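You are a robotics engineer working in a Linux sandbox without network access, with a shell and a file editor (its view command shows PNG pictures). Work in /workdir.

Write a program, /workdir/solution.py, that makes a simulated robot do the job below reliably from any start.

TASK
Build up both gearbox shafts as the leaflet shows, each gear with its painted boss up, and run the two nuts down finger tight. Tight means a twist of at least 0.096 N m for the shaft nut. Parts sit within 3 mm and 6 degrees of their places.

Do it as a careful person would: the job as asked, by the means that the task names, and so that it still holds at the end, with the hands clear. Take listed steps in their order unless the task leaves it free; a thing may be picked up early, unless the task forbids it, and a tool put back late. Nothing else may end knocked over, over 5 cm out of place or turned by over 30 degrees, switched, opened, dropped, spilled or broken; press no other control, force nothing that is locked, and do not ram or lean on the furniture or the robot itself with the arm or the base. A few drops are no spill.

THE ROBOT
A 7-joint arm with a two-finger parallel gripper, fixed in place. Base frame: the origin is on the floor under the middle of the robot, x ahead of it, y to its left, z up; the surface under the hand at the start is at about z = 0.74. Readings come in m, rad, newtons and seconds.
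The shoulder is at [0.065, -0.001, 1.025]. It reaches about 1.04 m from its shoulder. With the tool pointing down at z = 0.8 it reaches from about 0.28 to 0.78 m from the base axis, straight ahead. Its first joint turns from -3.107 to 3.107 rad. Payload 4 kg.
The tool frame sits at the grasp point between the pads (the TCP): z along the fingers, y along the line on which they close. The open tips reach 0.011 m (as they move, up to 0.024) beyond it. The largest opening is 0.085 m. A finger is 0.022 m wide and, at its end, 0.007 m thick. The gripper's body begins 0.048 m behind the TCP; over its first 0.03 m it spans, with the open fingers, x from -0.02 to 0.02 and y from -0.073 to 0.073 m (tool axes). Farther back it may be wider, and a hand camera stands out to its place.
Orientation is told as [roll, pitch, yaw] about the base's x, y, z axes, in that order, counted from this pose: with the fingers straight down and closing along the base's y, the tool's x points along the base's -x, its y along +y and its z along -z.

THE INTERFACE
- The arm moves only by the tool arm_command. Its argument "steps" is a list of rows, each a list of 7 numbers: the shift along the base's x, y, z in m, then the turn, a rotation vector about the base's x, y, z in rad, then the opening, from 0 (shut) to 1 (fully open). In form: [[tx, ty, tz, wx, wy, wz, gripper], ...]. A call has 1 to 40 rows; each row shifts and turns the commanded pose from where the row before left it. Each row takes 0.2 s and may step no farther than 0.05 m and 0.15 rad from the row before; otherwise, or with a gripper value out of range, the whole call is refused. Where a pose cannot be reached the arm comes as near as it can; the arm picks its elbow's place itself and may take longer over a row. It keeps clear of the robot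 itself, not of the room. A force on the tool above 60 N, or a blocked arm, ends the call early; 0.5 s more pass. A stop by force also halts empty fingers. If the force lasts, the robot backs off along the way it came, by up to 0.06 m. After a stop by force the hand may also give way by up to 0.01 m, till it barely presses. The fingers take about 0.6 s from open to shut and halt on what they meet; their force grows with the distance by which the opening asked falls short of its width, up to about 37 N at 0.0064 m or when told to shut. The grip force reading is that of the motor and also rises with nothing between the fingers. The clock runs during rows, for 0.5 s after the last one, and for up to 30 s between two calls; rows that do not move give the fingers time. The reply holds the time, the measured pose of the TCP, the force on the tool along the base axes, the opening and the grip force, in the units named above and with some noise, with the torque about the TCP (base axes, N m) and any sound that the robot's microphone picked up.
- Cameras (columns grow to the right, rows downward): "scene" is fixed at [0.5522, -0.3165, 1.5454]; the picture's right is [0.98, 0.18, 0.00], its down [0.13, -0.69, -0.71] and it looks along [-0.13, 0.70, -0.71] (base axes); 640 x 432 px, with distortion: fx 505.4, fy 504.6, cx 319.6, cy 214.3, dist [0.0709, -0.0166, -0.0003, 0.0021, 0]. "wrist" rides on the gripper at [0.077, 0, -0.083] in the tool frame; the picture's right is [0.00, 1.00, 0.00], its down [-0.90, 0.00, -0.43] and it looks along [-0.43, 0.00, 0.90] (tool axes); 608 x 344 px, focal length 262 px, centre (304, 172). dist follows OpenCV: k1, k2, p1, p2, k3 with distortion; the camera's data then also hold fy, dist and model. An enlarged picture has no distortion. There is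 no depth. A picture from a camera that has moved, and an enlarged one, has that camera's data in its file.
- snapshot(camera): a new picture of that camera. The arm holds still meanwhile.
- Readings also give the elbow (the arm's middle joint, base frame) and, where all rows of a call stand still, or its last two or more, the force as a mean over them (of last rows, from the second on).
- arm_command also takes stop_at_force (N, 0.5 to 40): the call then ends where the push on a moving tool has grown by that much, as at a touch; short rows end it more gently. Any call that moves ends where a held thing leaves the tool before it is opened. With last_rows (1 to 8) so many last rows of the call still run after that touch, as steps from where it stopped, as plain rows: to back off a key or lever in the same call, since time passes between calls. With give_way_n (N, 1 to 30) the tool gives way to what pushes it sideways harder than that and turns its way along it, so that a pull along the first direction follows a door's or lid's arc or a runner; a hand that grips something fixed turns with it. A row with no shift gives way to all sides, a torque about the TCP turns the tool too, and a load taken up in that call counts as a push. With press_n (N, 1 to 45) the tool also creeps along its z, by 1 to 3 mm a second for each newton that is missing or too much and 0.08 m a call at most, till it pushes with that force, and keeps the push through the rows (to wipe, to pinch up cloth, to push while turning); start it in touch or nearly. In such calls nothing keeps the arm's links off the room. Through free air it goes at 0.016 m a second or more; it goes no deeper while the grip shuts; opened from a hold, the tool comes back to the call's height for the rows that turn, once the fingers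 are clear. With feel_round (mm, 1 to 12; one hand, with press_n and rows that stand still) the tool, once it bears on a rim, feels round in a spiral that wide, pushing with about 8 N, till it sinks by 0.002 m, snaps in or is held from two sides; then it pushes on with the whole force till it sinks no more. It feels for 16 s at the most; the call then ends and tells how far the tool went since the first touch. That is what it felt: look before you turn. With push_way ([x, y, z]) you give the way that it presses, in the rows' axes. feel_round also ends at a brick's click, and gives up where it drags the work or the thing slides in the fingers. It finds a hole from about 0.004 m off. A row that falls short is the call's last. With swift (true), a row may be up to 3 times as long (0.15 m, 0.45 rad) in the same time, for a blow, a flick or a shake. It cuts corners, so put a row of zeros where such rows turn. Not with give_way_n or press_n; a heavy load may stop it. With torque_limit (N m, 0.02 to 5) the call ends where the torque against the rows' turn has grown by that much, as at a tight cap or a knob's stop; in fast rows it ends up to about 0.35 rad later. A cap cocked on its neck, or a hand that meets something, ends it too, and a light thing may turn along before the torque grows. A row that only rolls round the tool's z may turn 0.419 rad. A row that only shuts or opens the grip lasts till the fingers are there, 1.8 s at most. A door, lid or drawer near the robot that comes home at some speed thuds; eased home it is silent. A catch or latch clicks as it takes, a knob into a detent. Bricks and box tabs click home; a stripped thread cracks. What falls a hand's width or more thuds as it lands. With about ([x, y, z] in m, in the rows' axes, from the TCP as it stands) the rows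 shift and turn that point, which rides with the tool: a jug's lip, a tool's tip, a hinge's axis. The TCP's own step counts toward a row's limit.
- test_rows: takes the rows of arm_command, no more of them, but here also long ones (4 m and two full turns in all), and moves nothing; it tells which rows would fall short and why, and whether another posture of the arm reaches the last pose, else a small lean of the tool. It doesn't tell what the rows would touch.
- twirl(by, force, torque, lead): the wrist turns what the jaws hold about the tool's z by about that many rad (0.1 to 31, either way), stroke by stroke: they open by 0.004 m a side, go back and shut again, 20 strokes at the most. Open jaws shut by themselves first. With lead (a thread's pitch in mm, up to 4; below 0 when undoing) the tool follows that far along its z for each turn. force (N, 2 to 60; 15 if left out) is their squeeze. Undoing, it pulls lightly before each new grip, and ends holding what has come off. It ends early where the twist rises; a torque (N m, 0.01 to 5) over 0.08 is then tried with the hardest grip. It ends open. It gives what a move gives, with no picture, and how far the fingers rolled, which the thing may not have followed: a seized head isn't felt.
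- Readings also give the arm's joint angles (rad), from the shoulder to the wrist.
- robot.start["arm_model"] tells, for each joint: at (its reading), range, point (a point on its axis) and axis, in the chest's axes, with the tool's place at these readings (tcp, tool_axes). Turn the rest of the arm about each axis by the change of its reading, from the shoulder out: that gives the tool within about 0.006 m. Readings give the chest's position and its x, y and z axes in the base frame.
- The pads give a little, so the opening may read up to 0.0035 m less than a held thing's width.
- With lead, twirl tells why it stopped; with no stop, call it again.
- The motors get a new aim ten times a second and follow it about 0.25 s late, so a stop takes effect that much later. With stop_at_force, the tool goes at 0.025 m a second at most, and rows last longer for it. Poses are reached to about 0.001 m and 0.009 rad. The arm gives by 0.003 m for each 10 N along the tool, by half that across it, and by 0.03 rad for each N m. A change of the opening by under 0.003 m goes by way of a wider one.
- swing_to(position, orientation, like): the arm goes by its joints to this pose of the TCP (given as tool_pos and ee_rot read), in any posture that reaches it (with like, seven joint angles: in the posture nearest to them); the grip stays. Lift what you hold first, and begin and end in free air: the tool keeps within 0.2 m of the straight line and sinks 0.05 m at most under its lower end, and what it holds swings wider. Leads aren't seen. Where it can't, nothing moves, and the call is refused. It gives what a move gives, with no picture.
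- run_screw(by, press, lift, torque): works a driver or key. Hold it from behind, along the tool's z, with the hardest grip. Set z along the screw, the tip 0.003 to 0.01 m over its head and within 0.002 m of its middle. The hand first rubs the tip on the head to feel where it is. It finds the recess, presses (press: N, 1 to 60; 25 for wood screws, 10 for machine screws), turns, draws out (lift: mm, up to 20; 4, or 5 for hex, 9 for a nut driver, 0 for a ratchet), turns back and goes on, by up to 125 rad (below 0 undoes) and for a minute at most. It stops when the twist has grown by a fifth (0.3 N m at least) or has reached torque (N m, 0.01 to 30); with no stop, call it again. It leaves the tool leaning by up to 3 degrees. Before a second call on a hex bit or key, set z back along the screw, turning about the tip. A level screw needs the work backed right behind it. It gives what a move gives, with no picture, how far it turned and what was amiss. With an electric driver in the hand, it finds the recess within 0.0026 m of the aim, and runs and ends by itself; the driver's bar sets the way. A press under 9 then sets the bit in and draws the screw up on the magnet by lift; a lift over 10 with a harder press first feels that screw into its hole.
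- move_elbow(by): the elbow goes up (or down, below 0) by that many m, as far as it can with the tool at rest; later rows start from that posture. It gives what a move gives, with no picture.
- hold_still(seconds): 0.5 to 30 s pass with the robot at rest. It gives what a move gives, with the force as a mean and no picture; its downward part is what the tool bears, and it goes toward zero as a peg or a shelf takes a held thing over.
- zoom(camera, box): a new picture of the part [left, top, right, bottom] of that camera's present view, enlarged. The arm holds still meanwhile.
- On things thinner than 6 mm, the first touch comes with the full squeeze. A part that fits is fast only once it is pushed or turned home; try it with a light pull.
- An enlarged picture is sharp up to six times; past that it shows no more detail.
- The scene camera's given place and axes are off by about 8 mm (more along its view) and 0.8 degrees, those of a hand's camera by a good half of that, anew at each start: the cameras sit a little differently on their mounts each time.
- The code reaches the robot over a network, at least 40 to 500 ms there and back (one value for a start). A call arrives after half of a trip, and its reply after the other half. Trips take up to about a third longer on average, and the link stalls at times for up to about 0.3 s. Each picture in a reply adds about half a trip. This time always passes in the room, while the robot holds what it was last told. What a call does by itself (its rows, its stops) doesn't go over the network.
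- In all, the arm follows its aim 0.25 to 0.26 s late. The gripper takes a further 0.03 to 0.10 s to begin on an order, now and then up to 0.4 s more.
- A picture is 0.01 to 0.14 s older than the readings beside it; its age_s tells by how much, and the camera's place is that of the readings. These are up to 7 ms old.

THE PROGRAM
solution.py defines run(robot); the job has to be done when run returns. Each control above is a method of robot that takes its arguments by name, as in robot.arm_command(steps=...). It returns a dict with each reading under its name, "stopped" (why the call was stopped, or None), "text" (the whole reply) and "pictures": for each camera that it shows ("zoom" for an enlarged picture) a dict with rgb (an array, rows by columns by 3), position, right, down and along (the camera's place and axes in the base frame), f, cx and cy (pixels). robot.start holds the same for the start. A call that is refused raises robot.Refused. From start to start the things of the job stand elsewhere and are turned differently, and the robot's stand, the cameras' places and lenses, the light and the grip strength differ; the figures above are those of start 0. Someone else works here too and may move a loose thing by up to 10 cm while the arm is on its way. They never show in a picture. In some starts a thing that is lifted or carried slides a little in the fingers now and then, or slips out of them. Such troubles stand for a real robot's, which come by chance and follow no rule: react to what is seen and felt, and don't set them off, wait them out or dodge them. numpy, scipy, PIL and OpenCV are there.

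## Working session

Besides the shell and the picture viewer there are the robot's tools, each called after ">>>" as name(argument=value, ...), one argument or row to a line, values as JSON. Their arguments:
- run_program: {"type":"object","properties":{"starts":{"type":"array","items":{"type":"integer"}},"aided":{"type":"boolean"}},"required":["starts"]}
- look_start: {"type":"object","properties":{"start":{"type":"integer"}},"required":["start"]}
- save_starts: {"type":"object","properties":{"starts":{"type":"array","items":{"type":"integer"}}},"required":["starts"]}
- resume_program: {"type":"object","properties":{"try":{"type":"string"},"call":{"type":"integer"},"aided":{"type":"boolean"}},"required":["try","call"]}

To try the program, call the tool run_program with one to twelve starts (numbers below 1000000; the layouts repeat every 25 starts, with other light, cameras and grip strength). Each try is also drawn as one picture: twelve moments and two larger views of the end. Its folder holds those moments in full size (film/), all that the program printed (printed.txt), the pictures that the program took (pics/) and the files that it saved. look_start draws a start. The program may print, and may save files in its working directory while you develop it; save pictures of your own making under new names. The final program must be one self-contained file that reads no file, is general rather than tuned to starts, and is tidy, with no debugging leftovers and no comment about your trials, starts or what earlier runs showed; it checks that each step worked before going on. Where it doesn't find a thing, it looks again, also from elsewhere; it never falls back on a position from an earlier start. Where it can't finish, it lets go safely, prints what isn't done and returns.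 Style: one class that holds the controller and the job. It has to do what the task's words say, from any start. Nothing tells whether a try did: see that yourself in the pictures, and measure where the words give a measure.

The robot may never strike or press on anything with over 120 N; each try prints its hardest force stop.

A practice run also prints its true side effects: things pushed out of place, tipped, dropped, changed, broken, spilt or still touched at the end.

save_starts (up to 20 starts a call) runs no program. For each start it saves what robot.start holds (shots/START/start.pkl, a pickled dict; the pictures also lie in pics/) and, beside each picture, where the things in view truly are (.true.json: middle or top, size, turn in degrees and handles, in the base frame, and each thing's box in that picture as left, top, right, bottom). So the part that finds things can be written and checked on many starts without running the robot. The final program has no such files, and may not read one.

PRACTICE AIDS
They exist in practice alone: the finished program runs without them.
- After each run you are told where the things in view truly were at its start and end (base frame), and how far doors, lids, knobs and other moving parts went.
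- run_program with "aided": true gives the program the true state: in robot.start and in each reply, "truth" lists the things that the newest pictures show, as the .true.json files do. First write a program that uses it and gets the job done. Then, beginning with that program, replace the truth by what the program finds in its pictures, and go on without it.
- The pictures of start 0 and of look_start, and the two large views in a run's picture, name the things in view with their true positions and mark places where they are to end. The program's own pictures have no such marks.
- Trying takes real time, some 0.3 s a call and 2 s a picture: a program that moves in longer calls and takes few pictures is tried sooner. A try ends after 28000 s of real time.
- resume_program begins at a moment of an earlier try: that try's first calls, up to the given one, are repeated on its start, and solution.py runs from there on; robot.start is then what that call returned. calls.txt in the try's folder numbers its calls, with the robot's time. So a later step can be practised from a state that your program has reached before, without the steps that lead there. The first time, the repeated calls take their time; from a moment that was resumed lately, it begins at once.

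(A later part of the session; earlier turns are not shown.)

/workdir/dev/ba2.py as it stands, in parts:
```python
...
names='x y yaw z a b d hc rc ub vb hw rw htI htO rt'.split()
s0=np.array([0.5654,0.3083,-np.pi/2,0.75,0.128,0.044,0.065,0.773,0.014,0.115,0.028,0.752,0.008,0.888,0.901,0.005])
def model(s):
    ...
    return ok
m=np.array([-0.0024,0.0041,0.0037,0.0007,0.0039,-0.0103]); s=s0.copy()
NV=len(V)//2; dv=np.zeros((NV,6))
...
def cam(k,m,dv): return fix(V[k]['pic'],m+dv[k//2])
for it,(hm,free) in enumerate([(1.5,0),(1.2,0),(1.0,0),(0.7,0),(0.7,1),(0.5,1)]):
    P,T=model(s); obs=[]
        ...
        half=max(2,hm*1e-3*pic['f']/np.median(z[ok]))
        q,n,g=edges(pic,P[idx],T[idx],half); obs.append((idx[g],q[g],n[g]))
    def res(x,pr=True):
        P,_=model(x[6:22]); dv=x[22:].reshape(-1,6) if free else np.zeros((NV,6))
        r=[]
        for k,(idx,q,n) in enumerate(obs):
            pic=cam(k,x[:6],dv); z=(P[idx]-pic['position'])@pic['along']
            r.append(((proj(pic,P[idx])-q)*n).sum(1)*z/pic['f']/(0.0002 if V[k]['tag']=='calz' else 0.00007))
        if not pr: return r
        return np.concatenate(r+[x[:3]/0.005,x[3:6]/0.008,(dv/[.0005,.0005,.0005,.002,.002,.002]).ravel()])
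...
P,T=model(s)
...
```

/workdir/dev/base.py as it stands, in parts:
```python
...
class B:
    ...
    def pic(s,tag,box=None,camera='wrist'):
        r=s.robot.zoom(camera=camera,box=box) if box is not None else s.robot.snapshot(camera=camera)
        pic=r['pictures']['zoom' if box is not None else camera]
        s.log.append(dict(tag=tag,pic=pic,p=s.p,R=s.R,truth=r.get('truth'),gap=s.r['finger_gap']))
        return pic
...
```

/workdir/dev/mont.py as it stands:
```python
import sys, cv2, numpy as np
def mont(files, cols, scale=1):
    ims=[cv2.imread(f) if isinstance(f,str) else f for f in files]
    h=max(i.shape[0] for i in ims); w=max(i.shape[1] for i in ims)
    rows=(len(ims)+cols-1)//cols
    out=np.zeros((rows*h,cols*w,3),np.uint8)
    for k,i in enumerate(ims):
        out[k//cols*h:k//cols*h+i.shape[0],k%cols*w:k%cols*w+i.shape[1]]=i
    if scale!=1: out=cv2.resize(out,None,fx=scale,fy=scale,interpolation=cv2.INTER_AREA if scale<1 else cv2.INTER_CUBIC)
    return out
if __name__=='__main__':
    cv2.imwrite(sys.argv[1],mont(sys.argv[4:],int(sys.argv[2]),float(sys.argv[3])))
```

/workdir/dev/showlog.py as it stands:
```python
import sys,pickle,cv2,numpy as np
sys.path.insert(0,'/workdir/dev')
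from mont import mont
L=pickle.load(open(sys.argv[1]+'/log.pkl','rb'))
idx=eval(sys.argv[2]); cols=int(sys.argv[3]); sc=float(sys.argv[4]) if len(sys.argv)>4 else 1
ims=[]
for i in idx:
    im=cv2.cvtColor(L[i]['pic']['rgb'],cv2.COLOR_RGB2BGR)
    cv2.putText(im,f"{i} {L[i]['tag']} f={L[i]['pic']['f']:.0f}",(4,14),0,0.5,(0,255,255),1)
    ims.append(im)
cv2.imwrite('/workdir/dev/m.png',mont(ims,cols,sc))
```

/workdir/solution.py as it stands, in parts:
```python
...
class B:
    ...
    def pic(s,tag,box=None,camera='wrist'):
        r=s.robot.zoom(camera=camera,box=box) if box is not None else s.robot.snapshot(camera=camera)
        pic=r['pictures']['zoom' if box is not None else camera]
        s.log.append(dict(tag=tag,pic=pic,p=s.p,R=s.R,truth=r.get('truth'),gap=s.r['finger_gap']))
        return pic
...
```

View /workdir/dev/m.png

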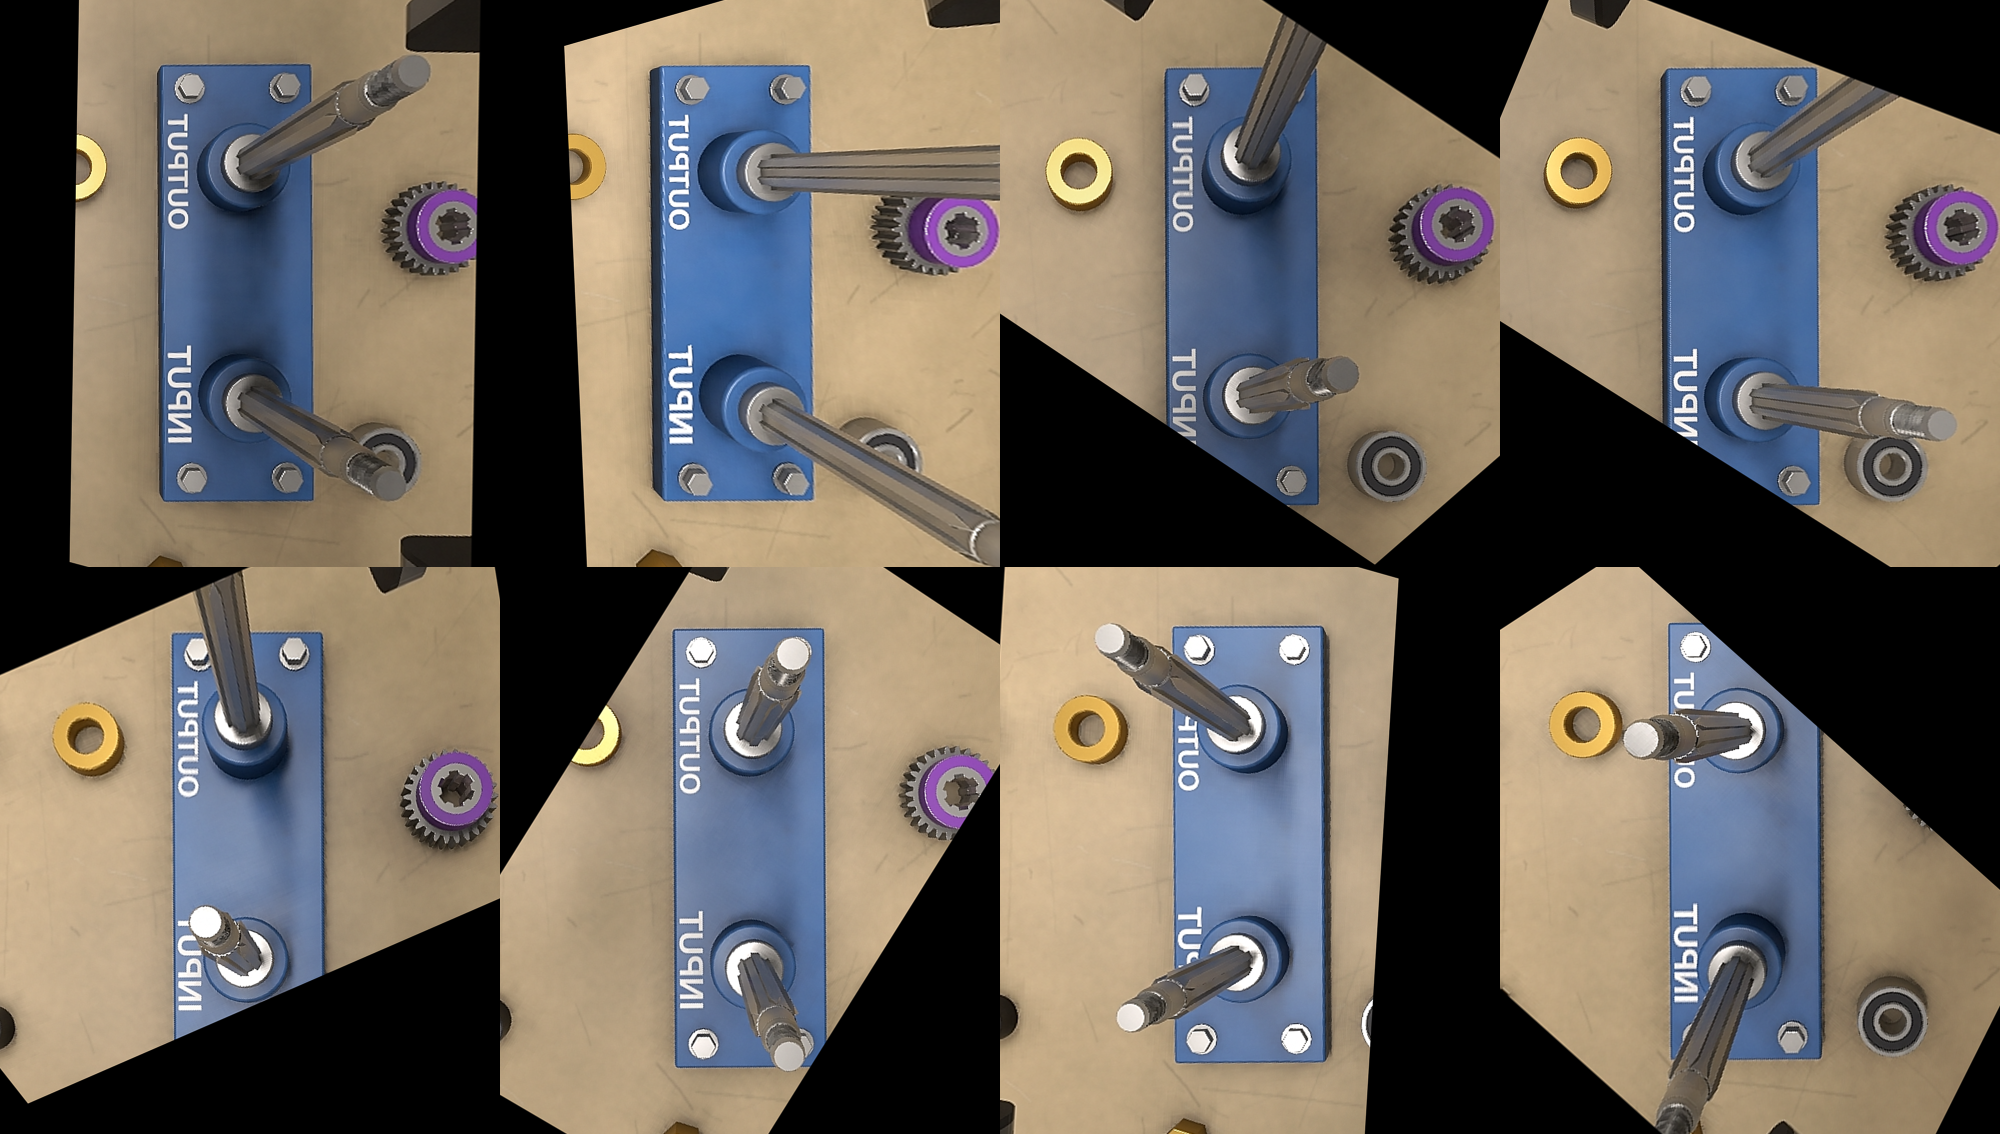

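```bash
cd /workdir/dev; python3 - <<'E'
s=open('ba2.py').read()
s=s.replace("obs.append((idx[g],q[g],n[g]))","obs.append((idx[g],q[g],n[g],z[idx[g]]))").replace("for k,(idx,q,n) in enumerate(obs):","for k,(idx,q,n,z) in enumerate(obs):").replace("pic=cam(k,x[:6],dv); z=(P[idx]-pic['position'])@pic['along']","pic=cam(k,x[:6],dv)")
s=s.replace("s0=np.array([0.5654,0.3083,-np.pi/2,0.75,0.128,0.044,0.065,0.773,0.014,0.115,0.028,0.752,0.008,0.888,0.901,0.005])","s0=np.array([0.5657,0.308,-1.5713,0.7514,0.1296,0.0446,0.066,0.7754,0.0154,0.1151,0.028,0.7531,0.0088,0.8888,0.901,0.0049])").replace("m=np.array([-0.0024,0.0041,0.0037,0.0007,0.0039,-0.0103])","m=np.array([-0.0015,0.0035,0.0039,0.001,0.0003,-0.0047])")
s=s.replace("[(1.5,0),(1.2,0),(1.0,0),(0.7,0),(0.7,1),(0.5,1)]","[(1.0,0),(1.0,0),(0.7,0),(0.7,0),(0.7,1),(0.5,1)]")
open('ba2.py','w').write(s)
E
python3 ba2.py ../runs/004_start2 tool; python3 ba2.py ../runs/004_start2 cam
```

```text
0 [-0.001   0.0037  0.0027  0.0024 -0.0004 -0.0057] mad wide 0.301 tip 0.213 mm
1 [-0.0007  0.0036  0.0035  0.003  -0.0006 -0.0045] mad wide 0.244 tip 0.186 mm
2 [-0.0008  0.0029  0.0041  0.0015  0.0001 -0.0056] mad wide 0.179 tip 0.104 mm
3 [-0.0008  0.0027  0.0041  0.0011  0.0003 -0.0059] mad wide 0.164 tip 0.079 mm
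{'x': 0.565, 'y': 0.309, 'yaw': -1.57, 'z': 0.752, 'a': 0.1292, 'b': 0.0446, 'd': 0.0658, 'hc': 0.7758, 'rc': 0.0153, 'ub': 0.1147, 'vb': 0.0279, 'hw': 0.7538, 'rw': 0.0087, 'htI': 0.8889, 'htO': 0.901, 'rt': 0.0049}
4 [-0.0009  0.003   0.0025  0.0008  0.0003 -0.0058] mad wide 0.101 tip 0.025 mm
5 [-0.0009  0.003   0.0026  0.0007  0.0005 -0.006 ] mad wide 0.096 tip 0.026 mm
{'x': 0.565, 'y': 0.309, 'yaw': -1.5701, 'z': 0.7524, 'a': 0.1297, 'b': 0.0448, 'd': 0.066, 'hc': 0.7763, 'rc': 0.0153, 'ub': 0.115, 'vb': 0.028, 'hw': 0.7543, 'rw': 0.0088, 'htI': 0.8899, 'htO': 0.9019, 'rt': 0.0049}
[[ 0.19 -0.07  0.03 -0.15 -0.54 -0.72]
 [ 0.13 -0.28  0.05 -1.81 -0.15  0.57]
 [-0.4   0.22  0.16  0.11  2.56 -0.24]
 [ 0.17 -0.41  0.2  -1.16 -0.46  1.59]
 [ 0.04  0.12 -0.02  0.61 -0.09 -0.51]
 [ 0.55 -0.09  0.6   0.21 -0.68  0.41]
 [-0.03  0.39 -0.43  1.19  0.2   0.43]
 [-0.28  0.11 -0.08  0.71  1.34 -0.18]
 [-0.1   0.19 -0.18  0.13 -0.95 -0.02]
 [-0.06  0.37 -0.65  1.43  0.11  0.55]
 [ 0.   -0.29  0.16 -0.37 -1.17 -0.67]
 [-0.14 -0.23  0.04 -1.12  0.84 -1.48]]
0 [-0.0015  0.0035  0.0034  0.001   0.0002 -0.0047] mad wide 0.164 tip 0.097 mm
1 [-0.0015  0.0035  0.0035  0.0009  0.0002 -0.0047] mad wide 0.162 tip 0.096 mm
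2 [-0.0015  0.0035  0.0033  0.0009  0.0002 -0.0047] mad wide 0.161 tip 0.099 mm
3 [-0.0015  0.0035  0.0034  0.001   0.0002 -0.0047] mad wide 0.161 tip 0.096 mm
{'x': 0.5657, 'y': 0.308, 'yaw': -1.5714, 'z': 0.7513, 'a': 0.1299, 'b': 0.0448, 'd': 0.0661, 'hc': 0.7754, 'rc': 0.0154, 'ub': 0.1153, 'vb': 0.0281, 'hw': 0.7531, 'rw': 0.0088, 'htI': 0.889, 'htO': 0.9012, 'rt': 0.005}
4 [-0.0016  0.0037  0.0024  0.0003  0.0004 -0.0054] mad wide 0.110 tip 0.026 mm
5 [-0.0016  0.0038  0.0021  0.0001  0.0005 -0.0057] mad wide 0.103 tip 0.027 mm
{'x': 0.5659, 'y': 0.3081, 'yaw': -1.5708, 'z': 0.7523, 'a': 0.1301, 'b': 0.0449, 'd': 0.0662, 'hc': 0.7763, 'rc': 0.0154, 'ub': 0.1154, 'vb': 0.0281, 'hw': 0.7542, 'rw': 0.0088, 'htI': 0.8902, 'htO': 0.9022, 'rt': 0.005}
[[ 0.04  0.18 -0.16 -0.36  0.22  0.18]
 [ 0.3  -0.25 -0.07 -2.28  0.32  0.62]
 [-0.21  0.01  0.51 -0.3   1.82  0.7 ]
 [ 0.17 -0.08  0.11 -0.09  0.98  0.92]
 [-0.    0.24  0.09  0.91 -0.34 -0.21]
 [ 0.13 -0.04 -0.17  2.37 -0.11 -0.18]
 [-0.13  0.27 -0.29  1.52 -0.11  0.14]
 [-0.24 -0.06 -0.14  0.25  0.26  0.22]
 [ 0.02  0.15 -0.15  0.69 -1.39 -0.58]
 [ 0.03  0.16 -0.11  0.57 -0.65 -0.39]
 [ 0.11 -0.12  0.3  -1.65 -0.62 -0.98]
 [-0.24 -0.57  0.25 -2.25 -0.09 -0.75]]
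```

View /workdir/dev/m.png

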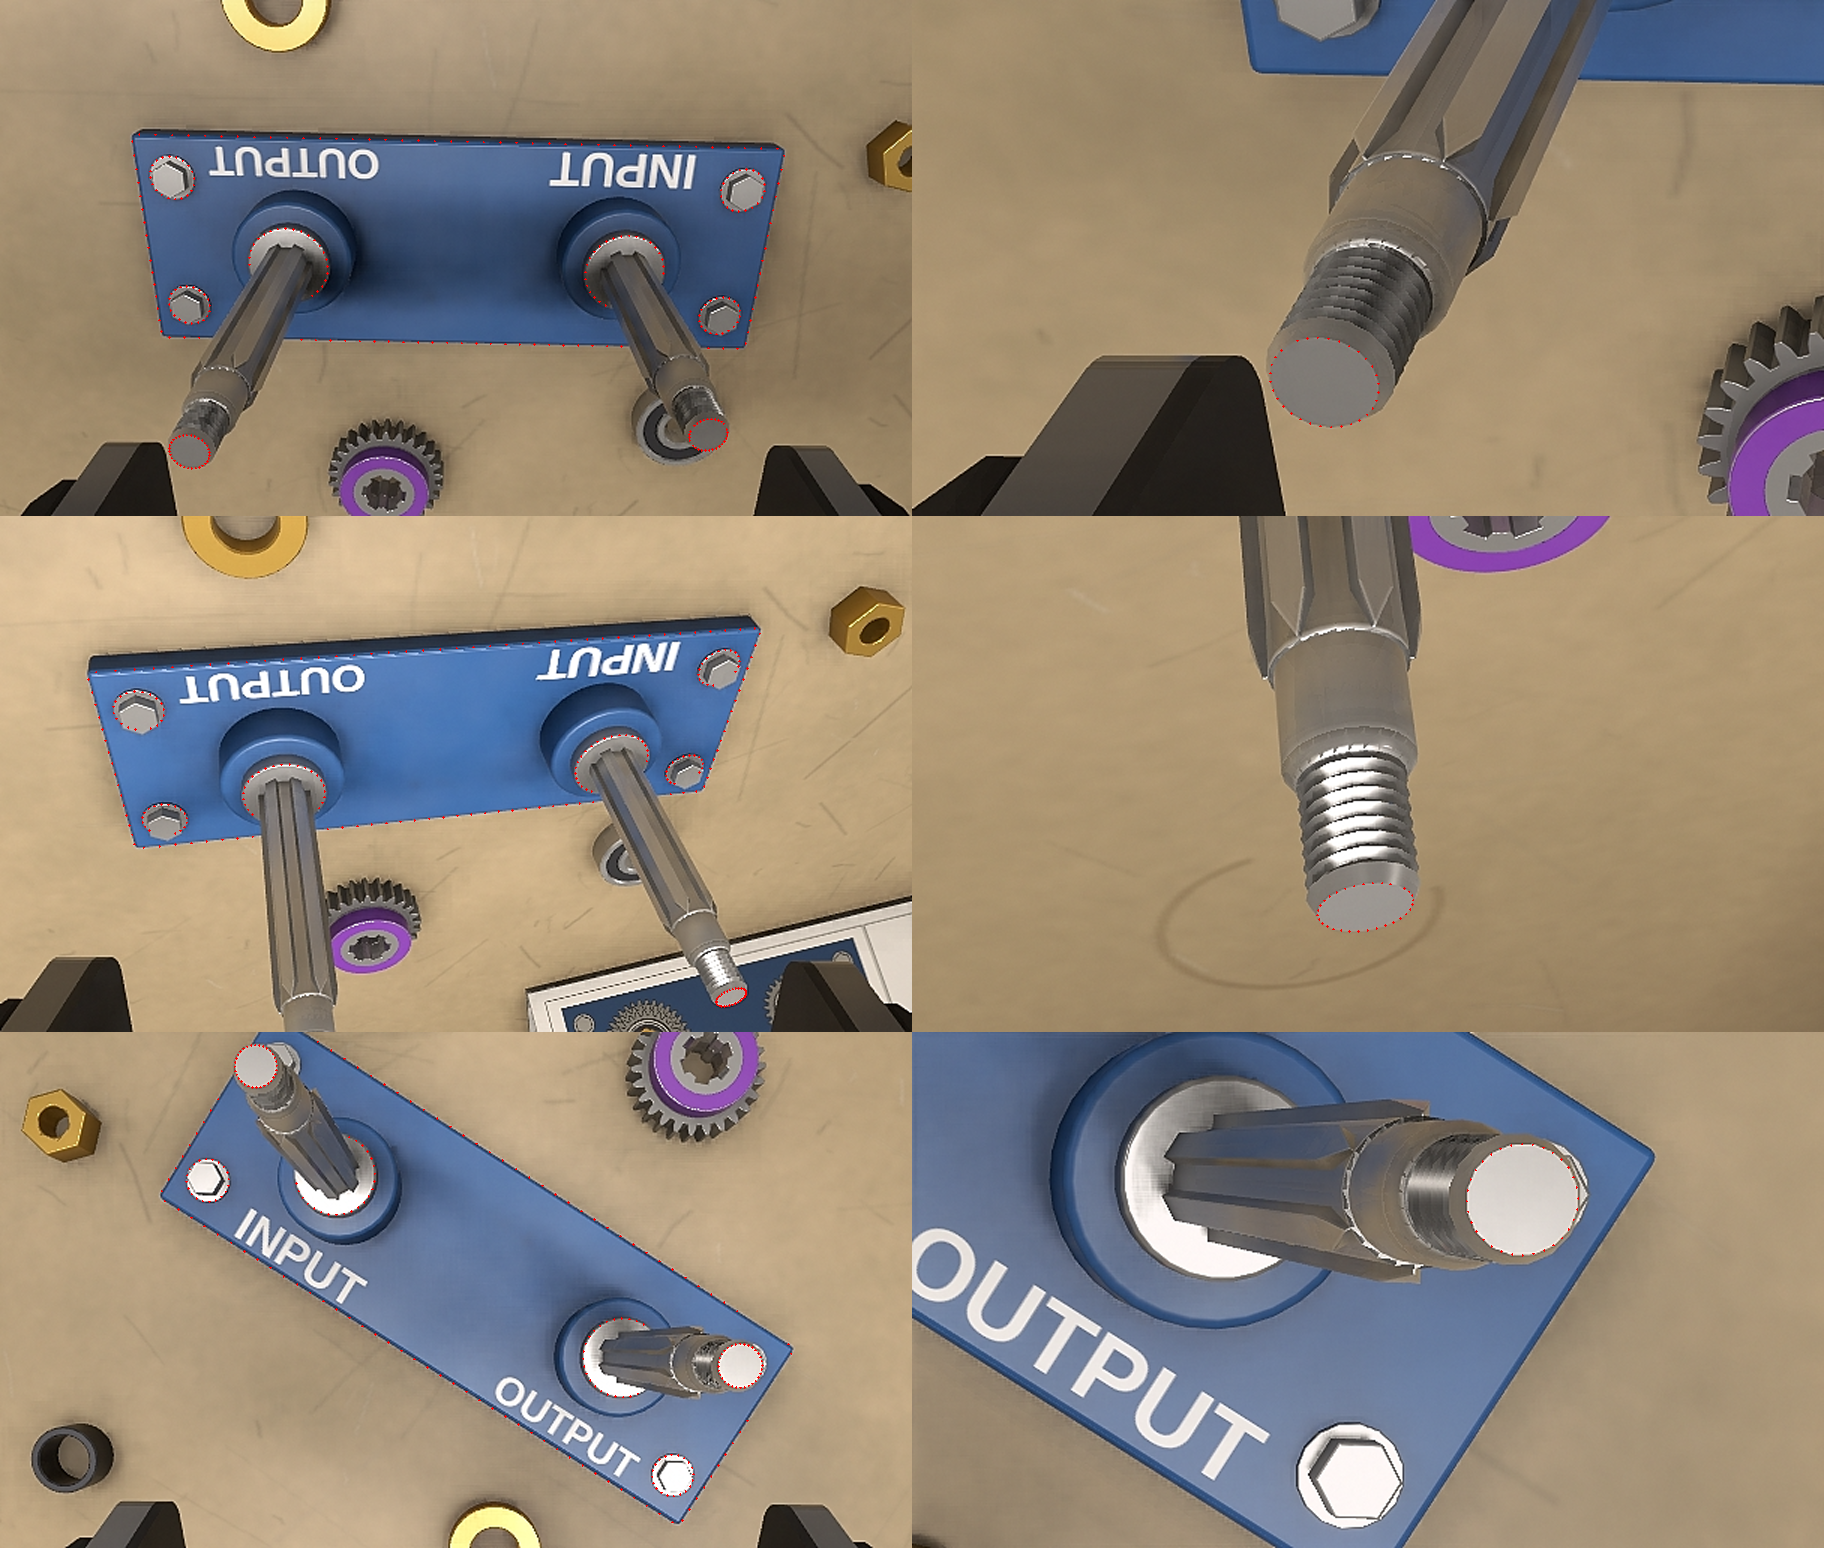

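```bash
mkdir -p /workdir/src; cd /workdir/src; cat > 00_head.py <<'E'
"""Builds both gearbox shafts as the leaflet shows and runs the two nuts down finger tight."""

from types import SimpleNamespace as Record

import cv2
import numpy as np
from scipy.optimize import least_squares
from scipy.spatial.transform import Rotation

UP = np.array([0.0, 0.0, 1.0])
FINGERS_DOWN = np.diag([-1.0, 1.0, -1.0])
FULL_GAP = 0.085
TABLE_GUESS = 0.74

# The base plate in its own frame: x from INPUT to OUTPUT, y away from the lettering, z up from the table.
PLATE_HALF = (0.130, 0.045)
PLATE_TOP = 0.012
COLLAR_TOP = 0.036
SHAFT_X = {"INPUT": -0.066, "OUTPUT": 0.066}
SHAFT_TOP = {"INPUT": 0.150, "OUTPUT": 0.162}
TIP_RADIUS = 0.005


class GearboxJob:
    """The controller of the arm, its vision and the assembly job."""

    def __init__(self, robot):
        self.robot = robot
        self.reading = robot.start
        self.gap = FULL_GAP
        self.table = TABLE_GUESS
        self.plate = None
        model, chest = robot.start["arm_model"], np.array(robot.start["chest position"])
        self.arm = Record(at=np.array(model["at"]), limits=np.array(model["range"]),
                          points=np.array(model["point"]) + chest, axes=self.unit(np.array(model["axis"])),
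                          tcp=np.array(model["tcp"]) + chest, rot=np.array(model["tool_axes"]).T)
        picture = robot.start["pictures"]["wrist"]
        self.frame_size = picture["rgb"].shape[1::-1]
        self.lens = (picture["f"], picture["cx"], picture["cy"])
        axes = np.column_stack([picture[key] for key in ("right", "down", "along")])
        self.mount = Record(pos=self.rot.T @ (picture["position"] - self.pos),
                            rot=Rotation.from_matrix(self.rot.T @ axes).as_matrix())

E
cat > 10_geom.py <<'E'
    # ------------------------------------------------------------------ geometry

    @staticmethod
    def unit(v):
        return v / np.linalg.norm(v, axis=-1, keepdims=True)

    @staticmethod
    def wrap(angle, period=2 * np.pi):
        return (angle + period / 2) % period - period / 2

    @staticmethod
    def turn(vector):
        return Rotation.from_rotvec(vector).as_matrix()

    @staticmethod
    def turn_vector(matrix):
        return Rotation.from_matrix(matrix).as_rotvec()

    @staticmethod
    def circle(radius, z, count=48, x=0.0, y=0.0):
        """An outline is an array of rows: a point and the tangent there."""
        a = np.arange(count) * 2 * np.pi / count
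        return np.column_stack([x + radius * np.cos(a), y + radius * np.sin(a), np.full(count, z),
                                -np.sin(a), np.cos(a), np.zeros(count)])

    def polygon(self, corners, spacing):
        sides = []
        for a, b in zip(corners, np.roll(corners, -1, axis=0)):
            count = max(2, round(np.linalg.norm(b - a) / spacing))
            share = (np.arange(count)[:, None] + 1) / (count + 1)
            sides.append(np.hstack([a + share * (b - a), np.tile(self.unit(b - a), (count, 1))]))
        return np.vstack(sides)

    @staticmethod
    def placed(outline, pos, rot):
        return np.hstack([outline[:, :3] @ rot.T + pos, outline[:, 3:] @ rot.T])

E
cat > 20_motion.py <<'E'
    # ------------------------------------------------------------------ the arm

    @property
    def pos(self):
        return np.array(self.reading["tool_pos"])

    @property
    def rot(self):
        return Rotation.from_euler("xyz", self.reading["ee_rot"]).as_matrix() @ FINGERS_DOWN

    def bearing_of(self, point):
        return np.arctan2(*(np.asarray(point)[:2] - self.arm.points[0, :2])[::-1])

    def hand(self, point, spin, lean=0.0):
        """Tool axes at a point: leaning away from the robot; at spin 0 the camera is on the far side."""
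        return self.turn(UP * self.bearing_of(point)) @ self.turn([0, -lean, 0]) \
            @ self.turn(UP * (spin + np.pi)) @ FINGERS_DOWN

    def forward(self, joints):
        rot, shift, points, axes = np.eye(3), np.zeros(3), [], []
        for point, axis, step in zip(self.arm.points, self.arm.axes,
                                     self.turn(self.arm.axes * (joints - self.arm.at)[:, None])):
            points.append(rot @ point + shift)
            axes.append(rot @ axis)
            shift, rot = shift + rot @ (point - step @ point), rot @ step
        return rot @ self.arm.tcp + shift, rot @ self.arm.rot, np.array(points), np.array(axes)

    def wrist_of(self, pos, rot):
        return pos - rot[:, 2] * np.linalg.norm(self.arm.tcp - self.arm.points[5])

    def spin_of(self, pos, rot):
        """About the angle of the last joint in the elbow-up posture."""
        bearing = self.bearing_of(self.wrist_of(pos, rot))
        side = np.array([-np.sin(bearing), np.cos(bearing), 0.0])
        return np.arctan2(rot[:, 0] @ side, -rot[:, 1] @ side)

    def posture(self, pos, rot):
        """Elbow-up joint angles for a pose of the tool."""
        joints = np.array([self.bearing_of(self.wrist_of(pos, rot)), 0.7, 0, 1.2, 0, 1.2, self.spin_of(pos, rot)])
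        for _ in range(40):
            at, axes_at, points, axes = self.forward(joints)
            miss = np.r_[pos - at, 0.3 * self.turn_vector(rot @ axes_at.T)]
            if np.linalg.norm(miss) < 2e-4:
                break
            jacobian = np.vstack([np.cross(axes, at - points).T, 0.3 * axes.T]) * [1, 1, 0, 1, 1, 1, 1]
            step = jacobian.T @ np.linalg.solve(jacobian @ jacobian.T + 1e-4 * np.eye(6), miss)
            joints += step * min(1.0, 0.4 / np.abs(step).max())
        return joints

    def in_reach(self, pos, rot):
        stretch = np.linalg.norm(self.wrist_of(pos, rot) - self.arm.points[0] - [0, 0, 0.128])
        return 0.28 < stretch < 0.715 and abs(self.spin_of(pos, rot)) < 2.85

    def command(self, rows, **options):
        """Sends rows of shift and turn with the present opening; returns why it stopped, if it did."""
        opening = float(np.clip(self.gap / FULL_GAP, 0, 1))
        for first in range(0, len(rows), 40):
            steps = [[*map(float, row), opening] for row in rows[first:first + 40]]
            self.reading = self.robot.arm_command(steps=steps, **options)
            if self.reading["stopped"]:
                break
        return self.reading["stopped"]

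    def swing(self, pos, rot):
        self.reading = self.robot.swing_to(
            position=[float(v) for v in pos], like=[float(v) for v in self.posture(pos, rot)],
            orientation=[float(v) for v in Rotation.from_matrix(rot @ FINGERS_DOWN).as_euler("xyz")])

    def between(self, start, end, shares):
        """Poses on the way from one pose to another; the hand spins the way its last joint allows."""
        (pos0, rot0), (pos1, rot1) = start, end
        spin0, spin1 = self.spin_of(pos0, rot0), self.spin_of(pos1, rot1)
        base0, base1 = rot0 @ self.turn(UP * spin0), rot1 @ self.turn(UP * spin1)
        change = self.turn_vector(base1 @ base0.T)
        return [(pos0 + s * (pos1 - pos0),
                 self.turn(s * change) @ base0 @ self.turn(-UP * (spin0 + s * (spin1 - spin0)))) for s in shares]

    def move(self, pos, rot=None, stride=0.035, **options):
        """A straight move that starts and ends softly."""
        start, end = (self.pos, self.rot), (np.asarray(pos), self.rot if rot is None else rot)
        probe = self.between(start, end, (0.0, 0.01))
        angle = 100 * np.linalg.norm(self.turn_vector(probe[1][1] @ probe[0][1].T))
        count = int(np.ceil(max(np.linalg.norm(end[0] - start[0]) / stride, angle / 0.12, 1)))
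        weights = np.r_[0.3, 0.7, np.ones(count - 1), 0.7, 0.3] if count > 1 else np.ones(1)
        poses = self.between(start, end, np.r_[0, np.cumsum(weights) / weights.sum()])
        rows = [np.r_[b[0] - a[0], self.turn_vector(b[1] @ a[1].T)] for a, b in zip(poses, poses[1:])]
        return self.command(rows + [np.zeros(6)], **options)

    def set_gap(self, gap):
        self.gap = gap
        return self.command([np.zeros(6)] * 3)

E
cat > 30_camera.py <<'E'
    # ------------------------------------------------------------------ pictures

    def camera_at(self, pos, rot, mount=None):
        mount = mount or self.mount
        return pos + rot @ mount.pos, rot @ mount.rot

    def look(self, point=None, radius=None):
        """A picture of the hand's camera, enlarged round a point if one is given."""
        tool = (self.pos, self.rot)
        eye, axes = self.camera_at(*tool)
        if point is None:
            picture = self.robot.snapshot(camera="wrist")["pictures"]["wrist"]
        else:
            (width, height), (f, cx, cy) = self.frame_size, self.lens
            x, y, depth = axes.T @ (point - eye)
            rows = int(np.clip(2 * f * radius / depth, height / 6 + 1, height))
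            columns = round(rows * width / height)
            left = int(np.clip(cx + f * x / depth - columns / 2, 0, width - columns))
            top = int(np.clip(cy + f * y / depth - rows / 2, 0, height - rows))
            box = [left, top, left + columns, top + rows]
            picture = self.robot.zoom(camera="wrist", box=box)["pictures"]["zoom"]
        return self.view_of(picture, eye, axes, tool, self.reading["finger_gap"])

    @staticmethod
    def view_of(picture, eye, axes, tool=None, gap=None):
        return Record(rgb=picture["rgb"], smooth=cv2.GaussianBlur(picture["rgb"].astype(np.float32), (0, 0), 0.8),
                      f=picture["f"], centre=np.array([picture["cx"], picture["cy"]]) - 0.5,
                      eye=eye, axes=axes, tool=tool, gap=gap)

    @staticmethod
    def project(view, points):
        local = (points - view.eye) @ view.axes
        return view.centre + view.f * local[..., :2] / np.maximum(local[..., 2:], 1e-3)

    @staticmethod
    def sample(image, pixels):
        flat = np.ascontiguousarray(pixels, np.float32).reshape(-1, pixels.shape[-2], 2)
        values = cv2.remap(image, flat, None, cv2.INTER_LINEAR, borderMode=cv2.BORDER_REPLICATE)
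        return values.reshape(pixels.shape[:-1] + image.shape[2:])

    @staticmethod
    def inside(view, pixels, border=2):
        return np.all((pixels > border) & (pixels < np.array(view.rgb.shape[1::-1]) - 1 - border), axis=-1)

    @staticmethod
    def level_grid(middle, half, cell, z):
        """Points of a level square at height z; columns run along x and rows along y."""
        steps = np.arange(-round(half / cell), round(half / cell) + 1) * cell
        x, y = np.meshgrid(middle[0] + steps, middle[1] + steps)
        return np.dstack([x, y, np.full_like(x, z)])

    def normals(self, view, outline):
        pixels = self.project(view, outline[:, :3])
        along = self.unit(self.project(view, outline[:, :3] + 1e-4 * outline[:, 3:]) - pixels)
        return pixels, along, along[:, ::-1] * [1, -1]

    def edges(self, view, outline, window):
        """The edge next to each point of an outline, within window metres: pixel, normal, found."""
        pixels, along, normal = self.normals(view, outline)
        reach = max(2.0, window * view.f / np.median((outline[:, :3] - view.eye) @ view.axes[:, 2]))
        steps = np.arange(-reach - 1, reach + 1.01, 0.5)
        line = pixels[:, None] + steps[:, None] * normal[:, None]
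        profile = sum(self.sample(view.smooth, line + side * along[:, None]) for side in (-1.5, 0, 1.5)) / 3
        slope, steps = np.linalg.norm(profile[:, 2:] - profile[:, :-2], axis=2), steps[2:-2]
        before, here, after = slope[:, :-2], slope[:, 1:-1], slope[:, 2:]
        merit = np.sqrt(here) * (here >= after) * (here > before) * np.exp(-(steps / reach) ** 2)
        best = (np.arange(len(outline)), merit.argmax(axis=1))
        curve = np.minimum(before[best] - 2 * here[best] + after[best], -1e-6)
        offset = steps[best[1]] + 0.25 * (before[best] - after[best]) / curve
        found = (merit[best] > 0) & (here[best] > 2.5) & self.inside(view, pixels, reach + 2)
        return pixels + offset[:, None] * normal, normal, found

    @staticmethod
    def edge_field(image, blur, floor=3.0):
        """Direction of the edges at twice their angle, of length near one wherever an edge is clear."""
        image = cv2.GaussianBlur(image, (0, 0), 0.7)
        dx, dy = cv2.Sobel(image, cv2.CV_32F, 1, 0) / 8, cv2.Sobel(image, cv2.CV_32F, 0, 1) / 8
        parts = np.dstack([(dx * dx - dy * dy).sum(2), (2 * dx * dy).sum(2), (dx * dx + dy * dy).sum(2)])
        return cv2.GaussianBlur(parts[..., :2] / (parts[..., 2:] + floor ** 2), (0, 0), blur)

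    def agreement(self, view, field, outline, shifts):
        """How well an outline lies along the picture's edges, for each shift of it in space."""
        normal = self.normals(view, outline)[2]
        doubled = np.column_stack([normal[:, 0] ** 2 - normal[:, 1] ** 2, 2 * normal[:, 0] * normal[:, 1]])
        pixels = self.project(view, outline[None, :, :3] + shifts[:, None])
        return ((self.sample(field, pixels) * doubled).sum(2) * self.inside(view, pixels)).mean(1)

E
cat > 40_plate.py <<'E'
    # ------------------------------------------------------------------ the plate and the camera's mount

    def on_plate(self, x, y, z):
        return self.plate.pos + self.plate.rot @ [x, y, z]

    def on_shaft(self, shaft, z):
        return self.on_plate(SHAFT_X[shaft], 0, z)

    def spot_plate(self, view, middle, half, cell):
        """The blue rectangle of the plate's size in a picture: its score, middle and direction."""
        grid = self.level_grid(middle, half, cell, self.table + PLATE_TOP)
        pixels = self.project(view, grid)
        red, green, blue = np.moveaxis(self.sample(view.smooth, pixels), 2, 0) + 5
        seen = self.inside(view, pixels)
        blueness = ((blue > 1.35 * red) & (green > 1.1 * red) & seen).astype(np.float32)
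        bare = ((red > 1.12 * blue) & seen).astype(np.float32)
        kernel = self.level_grid((0, 0), 0.16, cell, 0)
        best = (0.0, None, None)
        for angles in (np.arange(0, 180, 4.0), np.arange(-3, 3.1, 0.5)):
            for yaw in np.radians(angles) + (best[2] or 0.0):
                out = (np.abs(kernel @ self.turn(UP * yaw))[..., :2] - PLATE_HALF).max(2)
                body, rim = (out < 0).astype(np.float32), ((out > 0) & (out < 0.02)).astype(np.float32)
                score = (cv2.filter2D(blueness, -1, body / body.sum() - rim / rim.sum())
                         + cv2.filter2D(bare, -1, rim / rim.sum() - body / body.sum())) / 2
                peak = np.unravel_index(score.argmax(), score.shape)
                if score[peak] > best[0]:
                    best = (score[peak], grid[peak] - UP * PLATE_TOP, yaw)
        return best

    def find_plate(self):
        """Looks down on the table in one direction after another until the plate shows."""
        self.move(self.pos + UP * max(0.0, self.table + 0.41 - self.pos[2]))
        for bearing in (0.5, 0.0, 1.0, -0.5, 1.5, -1.0, -1.5):
            direction = np.array([np.cos(bearing), np.sin(bearing), 0])
            pos = self.arm.points[0] * [1, 1, 0] + 0.5 * direction + UP * (self.table + 0.41)
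            self.swing(pos, self.hand(pos, 0.0, 0.3))
            view = self.look()
            score, middle, yaw = self.spot_plate(view, pos, 0.45, 0.004)
            if score > 0.5:
                if np.cross(middle - self.arm.points[0], [np.cos(yaw), np.sin(yaw), 0])[2] > 0:
                    yaw += np.pi
                self.plate = Record(pos=middle, rot=self.turn(UP * yaw))
                return
        raise RuntimeError("the plate with the shafts was not found")

    def plate_outline(self):
        corners = np.array([[x * PLATE_HALF[0], y * PLATE_HALF[1], PLATE_TOP]
                            for x, y in ((-1, -1), (1, -1), (1, 1), (-1, 1))])
        collars = [self.circle(0.0154, COLLAR_TOP, 32, x) for x in SHAFT_X.values()]
        washers = [self.circle(0.0088, PLATE_TOP + 0.002, 16, x, y) for x in (-0.115, 0.115) for y in (-0.028, 0.028)]
        return corners, np.vstack([self.polygon(corners, 0.006), *collars, *washers])

    def past_shafts(self, view, points):
        """Which points the camera sees without a shaft or its boss in the way."""
        clear = np.ones(points.shape[:-1], bool)
        sight = view.eye - points
        for shaft in SHAFT_X:
            offset = (self.on_shaft(shaft, 0) - points)[..., :2]
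            nearest = (offset * sight[..., :2]).sum(-1) / np.maximum((sight[..., :2] ** 2).sum(-1), 1e-9)
            for radius, top in ((0.024, COLLAR_TOP - 0.005), (0.012, SHAFT_TOP[shaft])):
                last = (self.table + top - points[..., 2]) / sight[..., 2]
                share = np.clip(nearest, 0, np.maximum(last, 0))
                clear &= (last < 0.01) | (np.linalg.norm(offset - share[..., None] * sight[..., :2], axis=-1) > radius)
        return clear

    def adjust(self, sightings):
        """Fits the camera's mount and the plate's pose to (view, plate points, pixels, normals, sigma)."""
        start_mount, start_plate = self.mount, self.plate

        def unpack(x):
            return (Record(pos=start_mount.pos + x[:3], rot=self.turn(x[3:6]) @ start_mount.rot),
                    Record(pos=start_plate.pos + x[6:9], rot=self.turn(UP * x[9]) @ start_plate.rot))

        def misses(x):
            mount, plate = unpack(x)
            rows = [x[:3] / 0.005, x[3:6] / 0.01, [(plate.pos[2] - TABLE_GUESS) / 0.002]]
            for view, points, pixels, normal, sigma in sightings:
                view.eye, view.axes = self.camera_at(*view.tool, mount)
                rows.append(((self.project(view, points @ plate.rot.T + plate.pos) - pixels) * normal).sum(1) / sigma)
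            return np.concatenate(rows)

        fit = least_squares(misses, np.zeros(10), loss="soft_l1", x_scale=1e-3)
        miss = np.median(np.abs(misses(fit.x)))
        self.mount, self.plate = unpack(fit.x)
        self.table = self.plate.pos[2]
        return miss

    def aim_camera(self, point, rot, distance, off_axis=0.42):
        """The tool's place from which the camera sees a point that far off, above the fingertips."""
        return point - rot @ (self.mount.pos + distance * np.array([-np.sin(off_axis), 0, np.cos(off_axis)]))

    def calibrate(self):
        """Looks at the plate from all round, and so learns where it is and how the camera sits."""
        corners, outline = self.plate_outline()
        middle = self.on_plate(0, 0, 0.03)
        wide, rough = [], []
        for spin, lean in ((0.0, 0.35), (1.3, 0.1), (2.6, 0.0), (-2.6, 0.3), (-1.3, 0.1), (0.0, 0.0)):
            rot = self.hand(middle, spin, lean)
            self.move(self.aim_camera(middle, rot, 0.36, 0.3), rot)
            view = self.look(middle, 0.14)
            score, at, yaw = self.spot_plate(view, middle, 0.2, 0.002)
            if score > 0.4:
                yaw = self.wrap(yaw - self.turn_vector(self.plate.rot)[2], np.pi)
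                pixels = self.project(view, corners @ (self.turn(UP * yaw) @ self.plate.rot).T + at)
                rough += [(view, corners, pixels, np.array(normal), 2.0) for normal in ((1, 0), (0, 1))]
                wide.append(view)
        if len(wide) < 4:
            raise RuntimeError("the plate could not be seen from enough sides")
        self.adjust(rough)
        for window in (0.004, 0.0025, 0.0015, 0.001):
            sightings = []
            for view in wide:
                world = self.placed(outline, self.plate.pos, self.plate.rot)
                pixels, normal, found = self.edges(view, world, window)
                found &= self.past_shafts(view, world[:, :3])
                sightings.append((view, outline[found, :3], pixels[found], normal[found], 0.6))
            miss = self.adjust(sightings)
            print(window, miss, self.mount.pos.round(4), self.turn_vector(self.mount.rot).round(4), self.plate.pos.round(4), self.turn_vector(self.plate.rot)[2].round(4))

E
cat > ../dev/dbg.py <<'E'
import pickle
class Dev(GearboxJob):
    log=[]
    tag=''
    def look(self,point=None,radius=None):
        v=super().look(point,radius)
        self.log.append(dict(tag=self.tag,pic=dict(rgb=v.rgb,f=v.f,cx=v.centre[0]+.5,cy=v.centre[1]+.5),tool=v.tool,gap=v.gap,point=point,truth=self.reading.get('truth')))
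        return v
    def save(self):
        st={k:v for k,v in self.robot.start.items()}
        pickle.dump(dict(start=st,mount=vars(self.mount),plate=vars(self.plate) if self.plate else None),open('state.pkl','wb'))
        pickle.dump(self.log,open('log.pkl','wb'))
E
cat > ../dev/e3.py <<'E'
def run(robot):
    j=Dev(robot)
    try:
        j.tag='find'; j.find_plate()
        j.tag='cal'; j.calibrate()
        j.tag='tip'
        for sh in SHAFT_X:
            P=j.on_shaft(sh,SHAFT_TOP[sh])
            for spin in (0,1.5):
                rot=j.hand(P,spin); j.move(j.aim_camera(P,rot,0.135,0.3 if spin else 0.0),rot); j.look(P,0.02)
        j.tag='leaf'
        P=j.on_plate(-0.15,0.33,0.1); rot=j.hand(P,2.3,0.4); j.move(j.aim_camera(P,rot,0.45),rot); j.look(); j.look(P,0.15)
        j.tag='scan'
        for x,y in ((-0.36,0.1),(-0.36,-0.1),(-0.12,-0.12),(-0.12,0.12),(0.12,0.14),(0.12,-0.12),(0.38,-0.1),(0.38,0.14)):
            P=j.on_plate(x,y,0.01)
            for lean in np.arange(0,1,0.05):
                rot=j.hand(P,0,lean); p=j.aim_camera(P,rot,0.38,0.3)
                if j.in_reach(p,rot): break
            j.move(p,rot); j.look(P,0.15)
    finally:
        j.save()
E
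cat > ../dev/mk.sh <<'E'
#!/bin/bash
cd /workdir
if [ -n "$1" ]; then cat src/[0-8]*.py dev/dbg.py dev/$1.py > solution.py; else cat src/*.py > solution.py; fi
python3 -m py_compile solution.py
E
chmod +x ../dev/mk.sh; ../dev/mk.sh e3
```

```text
(no output)
```

>>> run_program(
  starts=[0,1],
  aided=true,
)

```text
start 0: the program ran to its end; ended at 85 s after 43 calls; force stops 0; side effects: none; picture: runs/005_start0/film.png
truly, at the start (base frame, m): red marked gear middle [0.163, 0.606, 0.752], turned 116.0 degrees; black spacer sleeve middle [0.271, 0.461, 0.748], turned 101.0 degrees; yellow marked gear middle [0.337, 0.554, 0.751], turned 35.0 degrees; blue marked gear middle [0.212, 0.416, 0.751], turned 55.0 degrees; sealed bearing middle [0.248, 0.309, 0.746], turned 59.0 degrees; orange marked gear middle [0.448, 0.204, 0.752], turned 50.0 degrees; black spacer sleeve middle [0.67, 0.136, 0.748], turned -1.0 degrees; green marked gear middle [0.756, 0.432, 0.752], turned 18.0 degrees; bronze thrust ring middle [0.474, 0.44, 0.745], turned 33.0 degrees; purple marked gear middle [0.798, 0.272, 0.751], turned 28.0 degrees; sealed bearing middle [0.62, 0.22, 0.746], turned -89.0 degrees; shaft nut middle [0.067, 0.499, 0.747], turned 40.0 degrees; shaft nut middle [0.406, 0.504, 0.747], turned 132.0 degrees
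truly, at the end (base frame, m): red marked gear middle [0.163, 0.606, 0.752], turned 116.0 degrees; black spacer sleeve middle [0.271, 0.461, 0.748], turned 101.0 degrees; yellow marked gear middle [0.337, 0.554, 0.751], turned 35.0 degrees; blue marked gear middle [0.212, 0.416, 0.751], turned 55.0 degrees; sealed bearing middle [0.248, 0.309, 0.746], turned 59.0 degrees; orange marked gear middle [0.448, 0.204, 0.752], turned 50.0 degrees; black spacer sleeve middle [0.67, 0.136, 0.748], turned -1.0 degrees; green marked gear middle [0.756, 0.432, 0.752], turned 18.0 degrees; bronze thrust ring middle [0.474, 0.44, 0.745], turned 33.0 degrees; purple marked gear middle [0.798, 0.272, 0.751], turned 28.0 degrees; sealed bearing middle [0.62, 0.22, 0.746], turned -89.0 degrees; shaft nut middle [0.067, 0.499, 0.747], turned 40.0 degrees; shaft nut middle [0.406, 0.504, 0.747], turned 132.0 degrees
0.004 0.4684521335415899 [ 0.0751  0.0001 -0.0793] [-0.3451 -0.3518  1.5409] [0.4287 0.3705 0.7386] -0.7803
0.0025 0.42220446264622113 [ 0.0754  0.0008 -0.0786] [-0.3447 -0.3541  1.5437] [0.4287 0.3706 0.7382] -0.7841
0.0015 0.4043850457297393 [ 0.0754  0.0009 -0.0785] [-0.3445 -0.3545  1.5449] [0.4287 0.3706 0.7382] -0.7855
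0.001 0.4089262968521052 [ 0.0754  0.0009 -0.0784] [-0.3446 -0.3545  1.5453] [0.4287 0.3706 0.7382] -0.7858

start 1: the program ran to its end; ended at 102 s after 43 calls; force stops 0; side effects: none; picture: runs/005_start1/film.png
truly, at the start (base frame, m): red marked gear middle [0.227, 0.552, 0.752], turned 128.0 degrees; black spacer sleeve middle [0.07, 0.679, 0.748], turned -169.0 degrees; yellow marked gear middle [0.19, 0.464, 0.751], turned 157.0 degrees; blue marked gear middle [0.198, 0.659, 0.751], turned 13.0 degrees; sealed bearing middle [0.31, 0.311, 0.746], turned 150.0 degrees; orange marked gear middle [0.611, 0.407, 0.752], turned 101.0 degrees; black spacer sleeve middle [0.447, 0.104, 0.748], turned -138.0 degrees; green marked gear middle [0.744, 0.104, 0.752], turned 113.0 degrees; bronze thrust ring middle [0.474, 0.195, 0.745], turned 109.0 degrees; purple marked gear middle [0.648, 0.139, 0.751], turned 17.0 degrees; sealed bearing middle [0.563, -0.011, 0.746], turned -137.0 degrees; shaft nut middle [0.044, 0.571, 0.747], turned -135.0 degrees; shaft nut middle [0.422, 0.513, 0.747], turned 158.0 degrees
truly, at the end (base frame, m): red marked gear middle [0.227, 0.552, 0.752], turned 128.0 degrees; black spacer sleeve middle [0.07, 0.679, 0.748], turned -169.0 degrees; yellow marked gear middle [0.19, 0.464, 0.751], turned 157.0 degrees; blue marked gear middle [0.198, 0.659, 0.751], turned 13.0 degrees; sealed bearing middle [0.31, 0.311, 0.746], turned 150.0 degrees; orange marked gear middle [0.611, 0.407, 0.752], turned 101.0 degrees; black spacer sleeve middle [0.447, 0.104, 0.748], turned -138.0 degrees; green marked gear middle [0.744, 0.104, 0.752], turned 113.0 degrees; bronze thrust ring middle [0.474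, 0.195, 0.745], turned 109.0 degrees; purple marked gear middle [0.648, 0.139, 0.751], turned 17.0 degrees; sealed bearing middle [0.563, -0.011, 0.746], turned -137.0 degrees; shaft nut middle [0.044, 0.571, 0.747], turned -135.0 degrees; shaft nut middle [0.422, 0.513, 0.747], turned 158.0 degrees
0.004 0.8337513061833256 [ 0.0757 -0.0021 -0.0783] [-0.345  -0.3476  1.5339] [0.393  0.4057 0.7406] -0.772
0.0025 0.5348432201952746 [ 0.0771 -0.001  -0.0759] [-0.3476 -0.3536  1.5408] [0.393  0.4055 0.7403] -0.781
0.0015 0.5069070745319071 [ 0.0767  0.0006 -0.0756] [-0.3452 -0.3565  1.5519] [0.393  0.4054 0.7404] -0.7931
0.001 0.525174872013327 [ 0.0766  0.0007 -0.0756] [-0.345  -0.3565  1.5526] [0.393  0.4054 0.7405] -0.7937
```

```bash
cd /workdir; python3 dev/showlog.py runs/005_start1 "range(21)" 4 0.8
```

```text
(no output)
```

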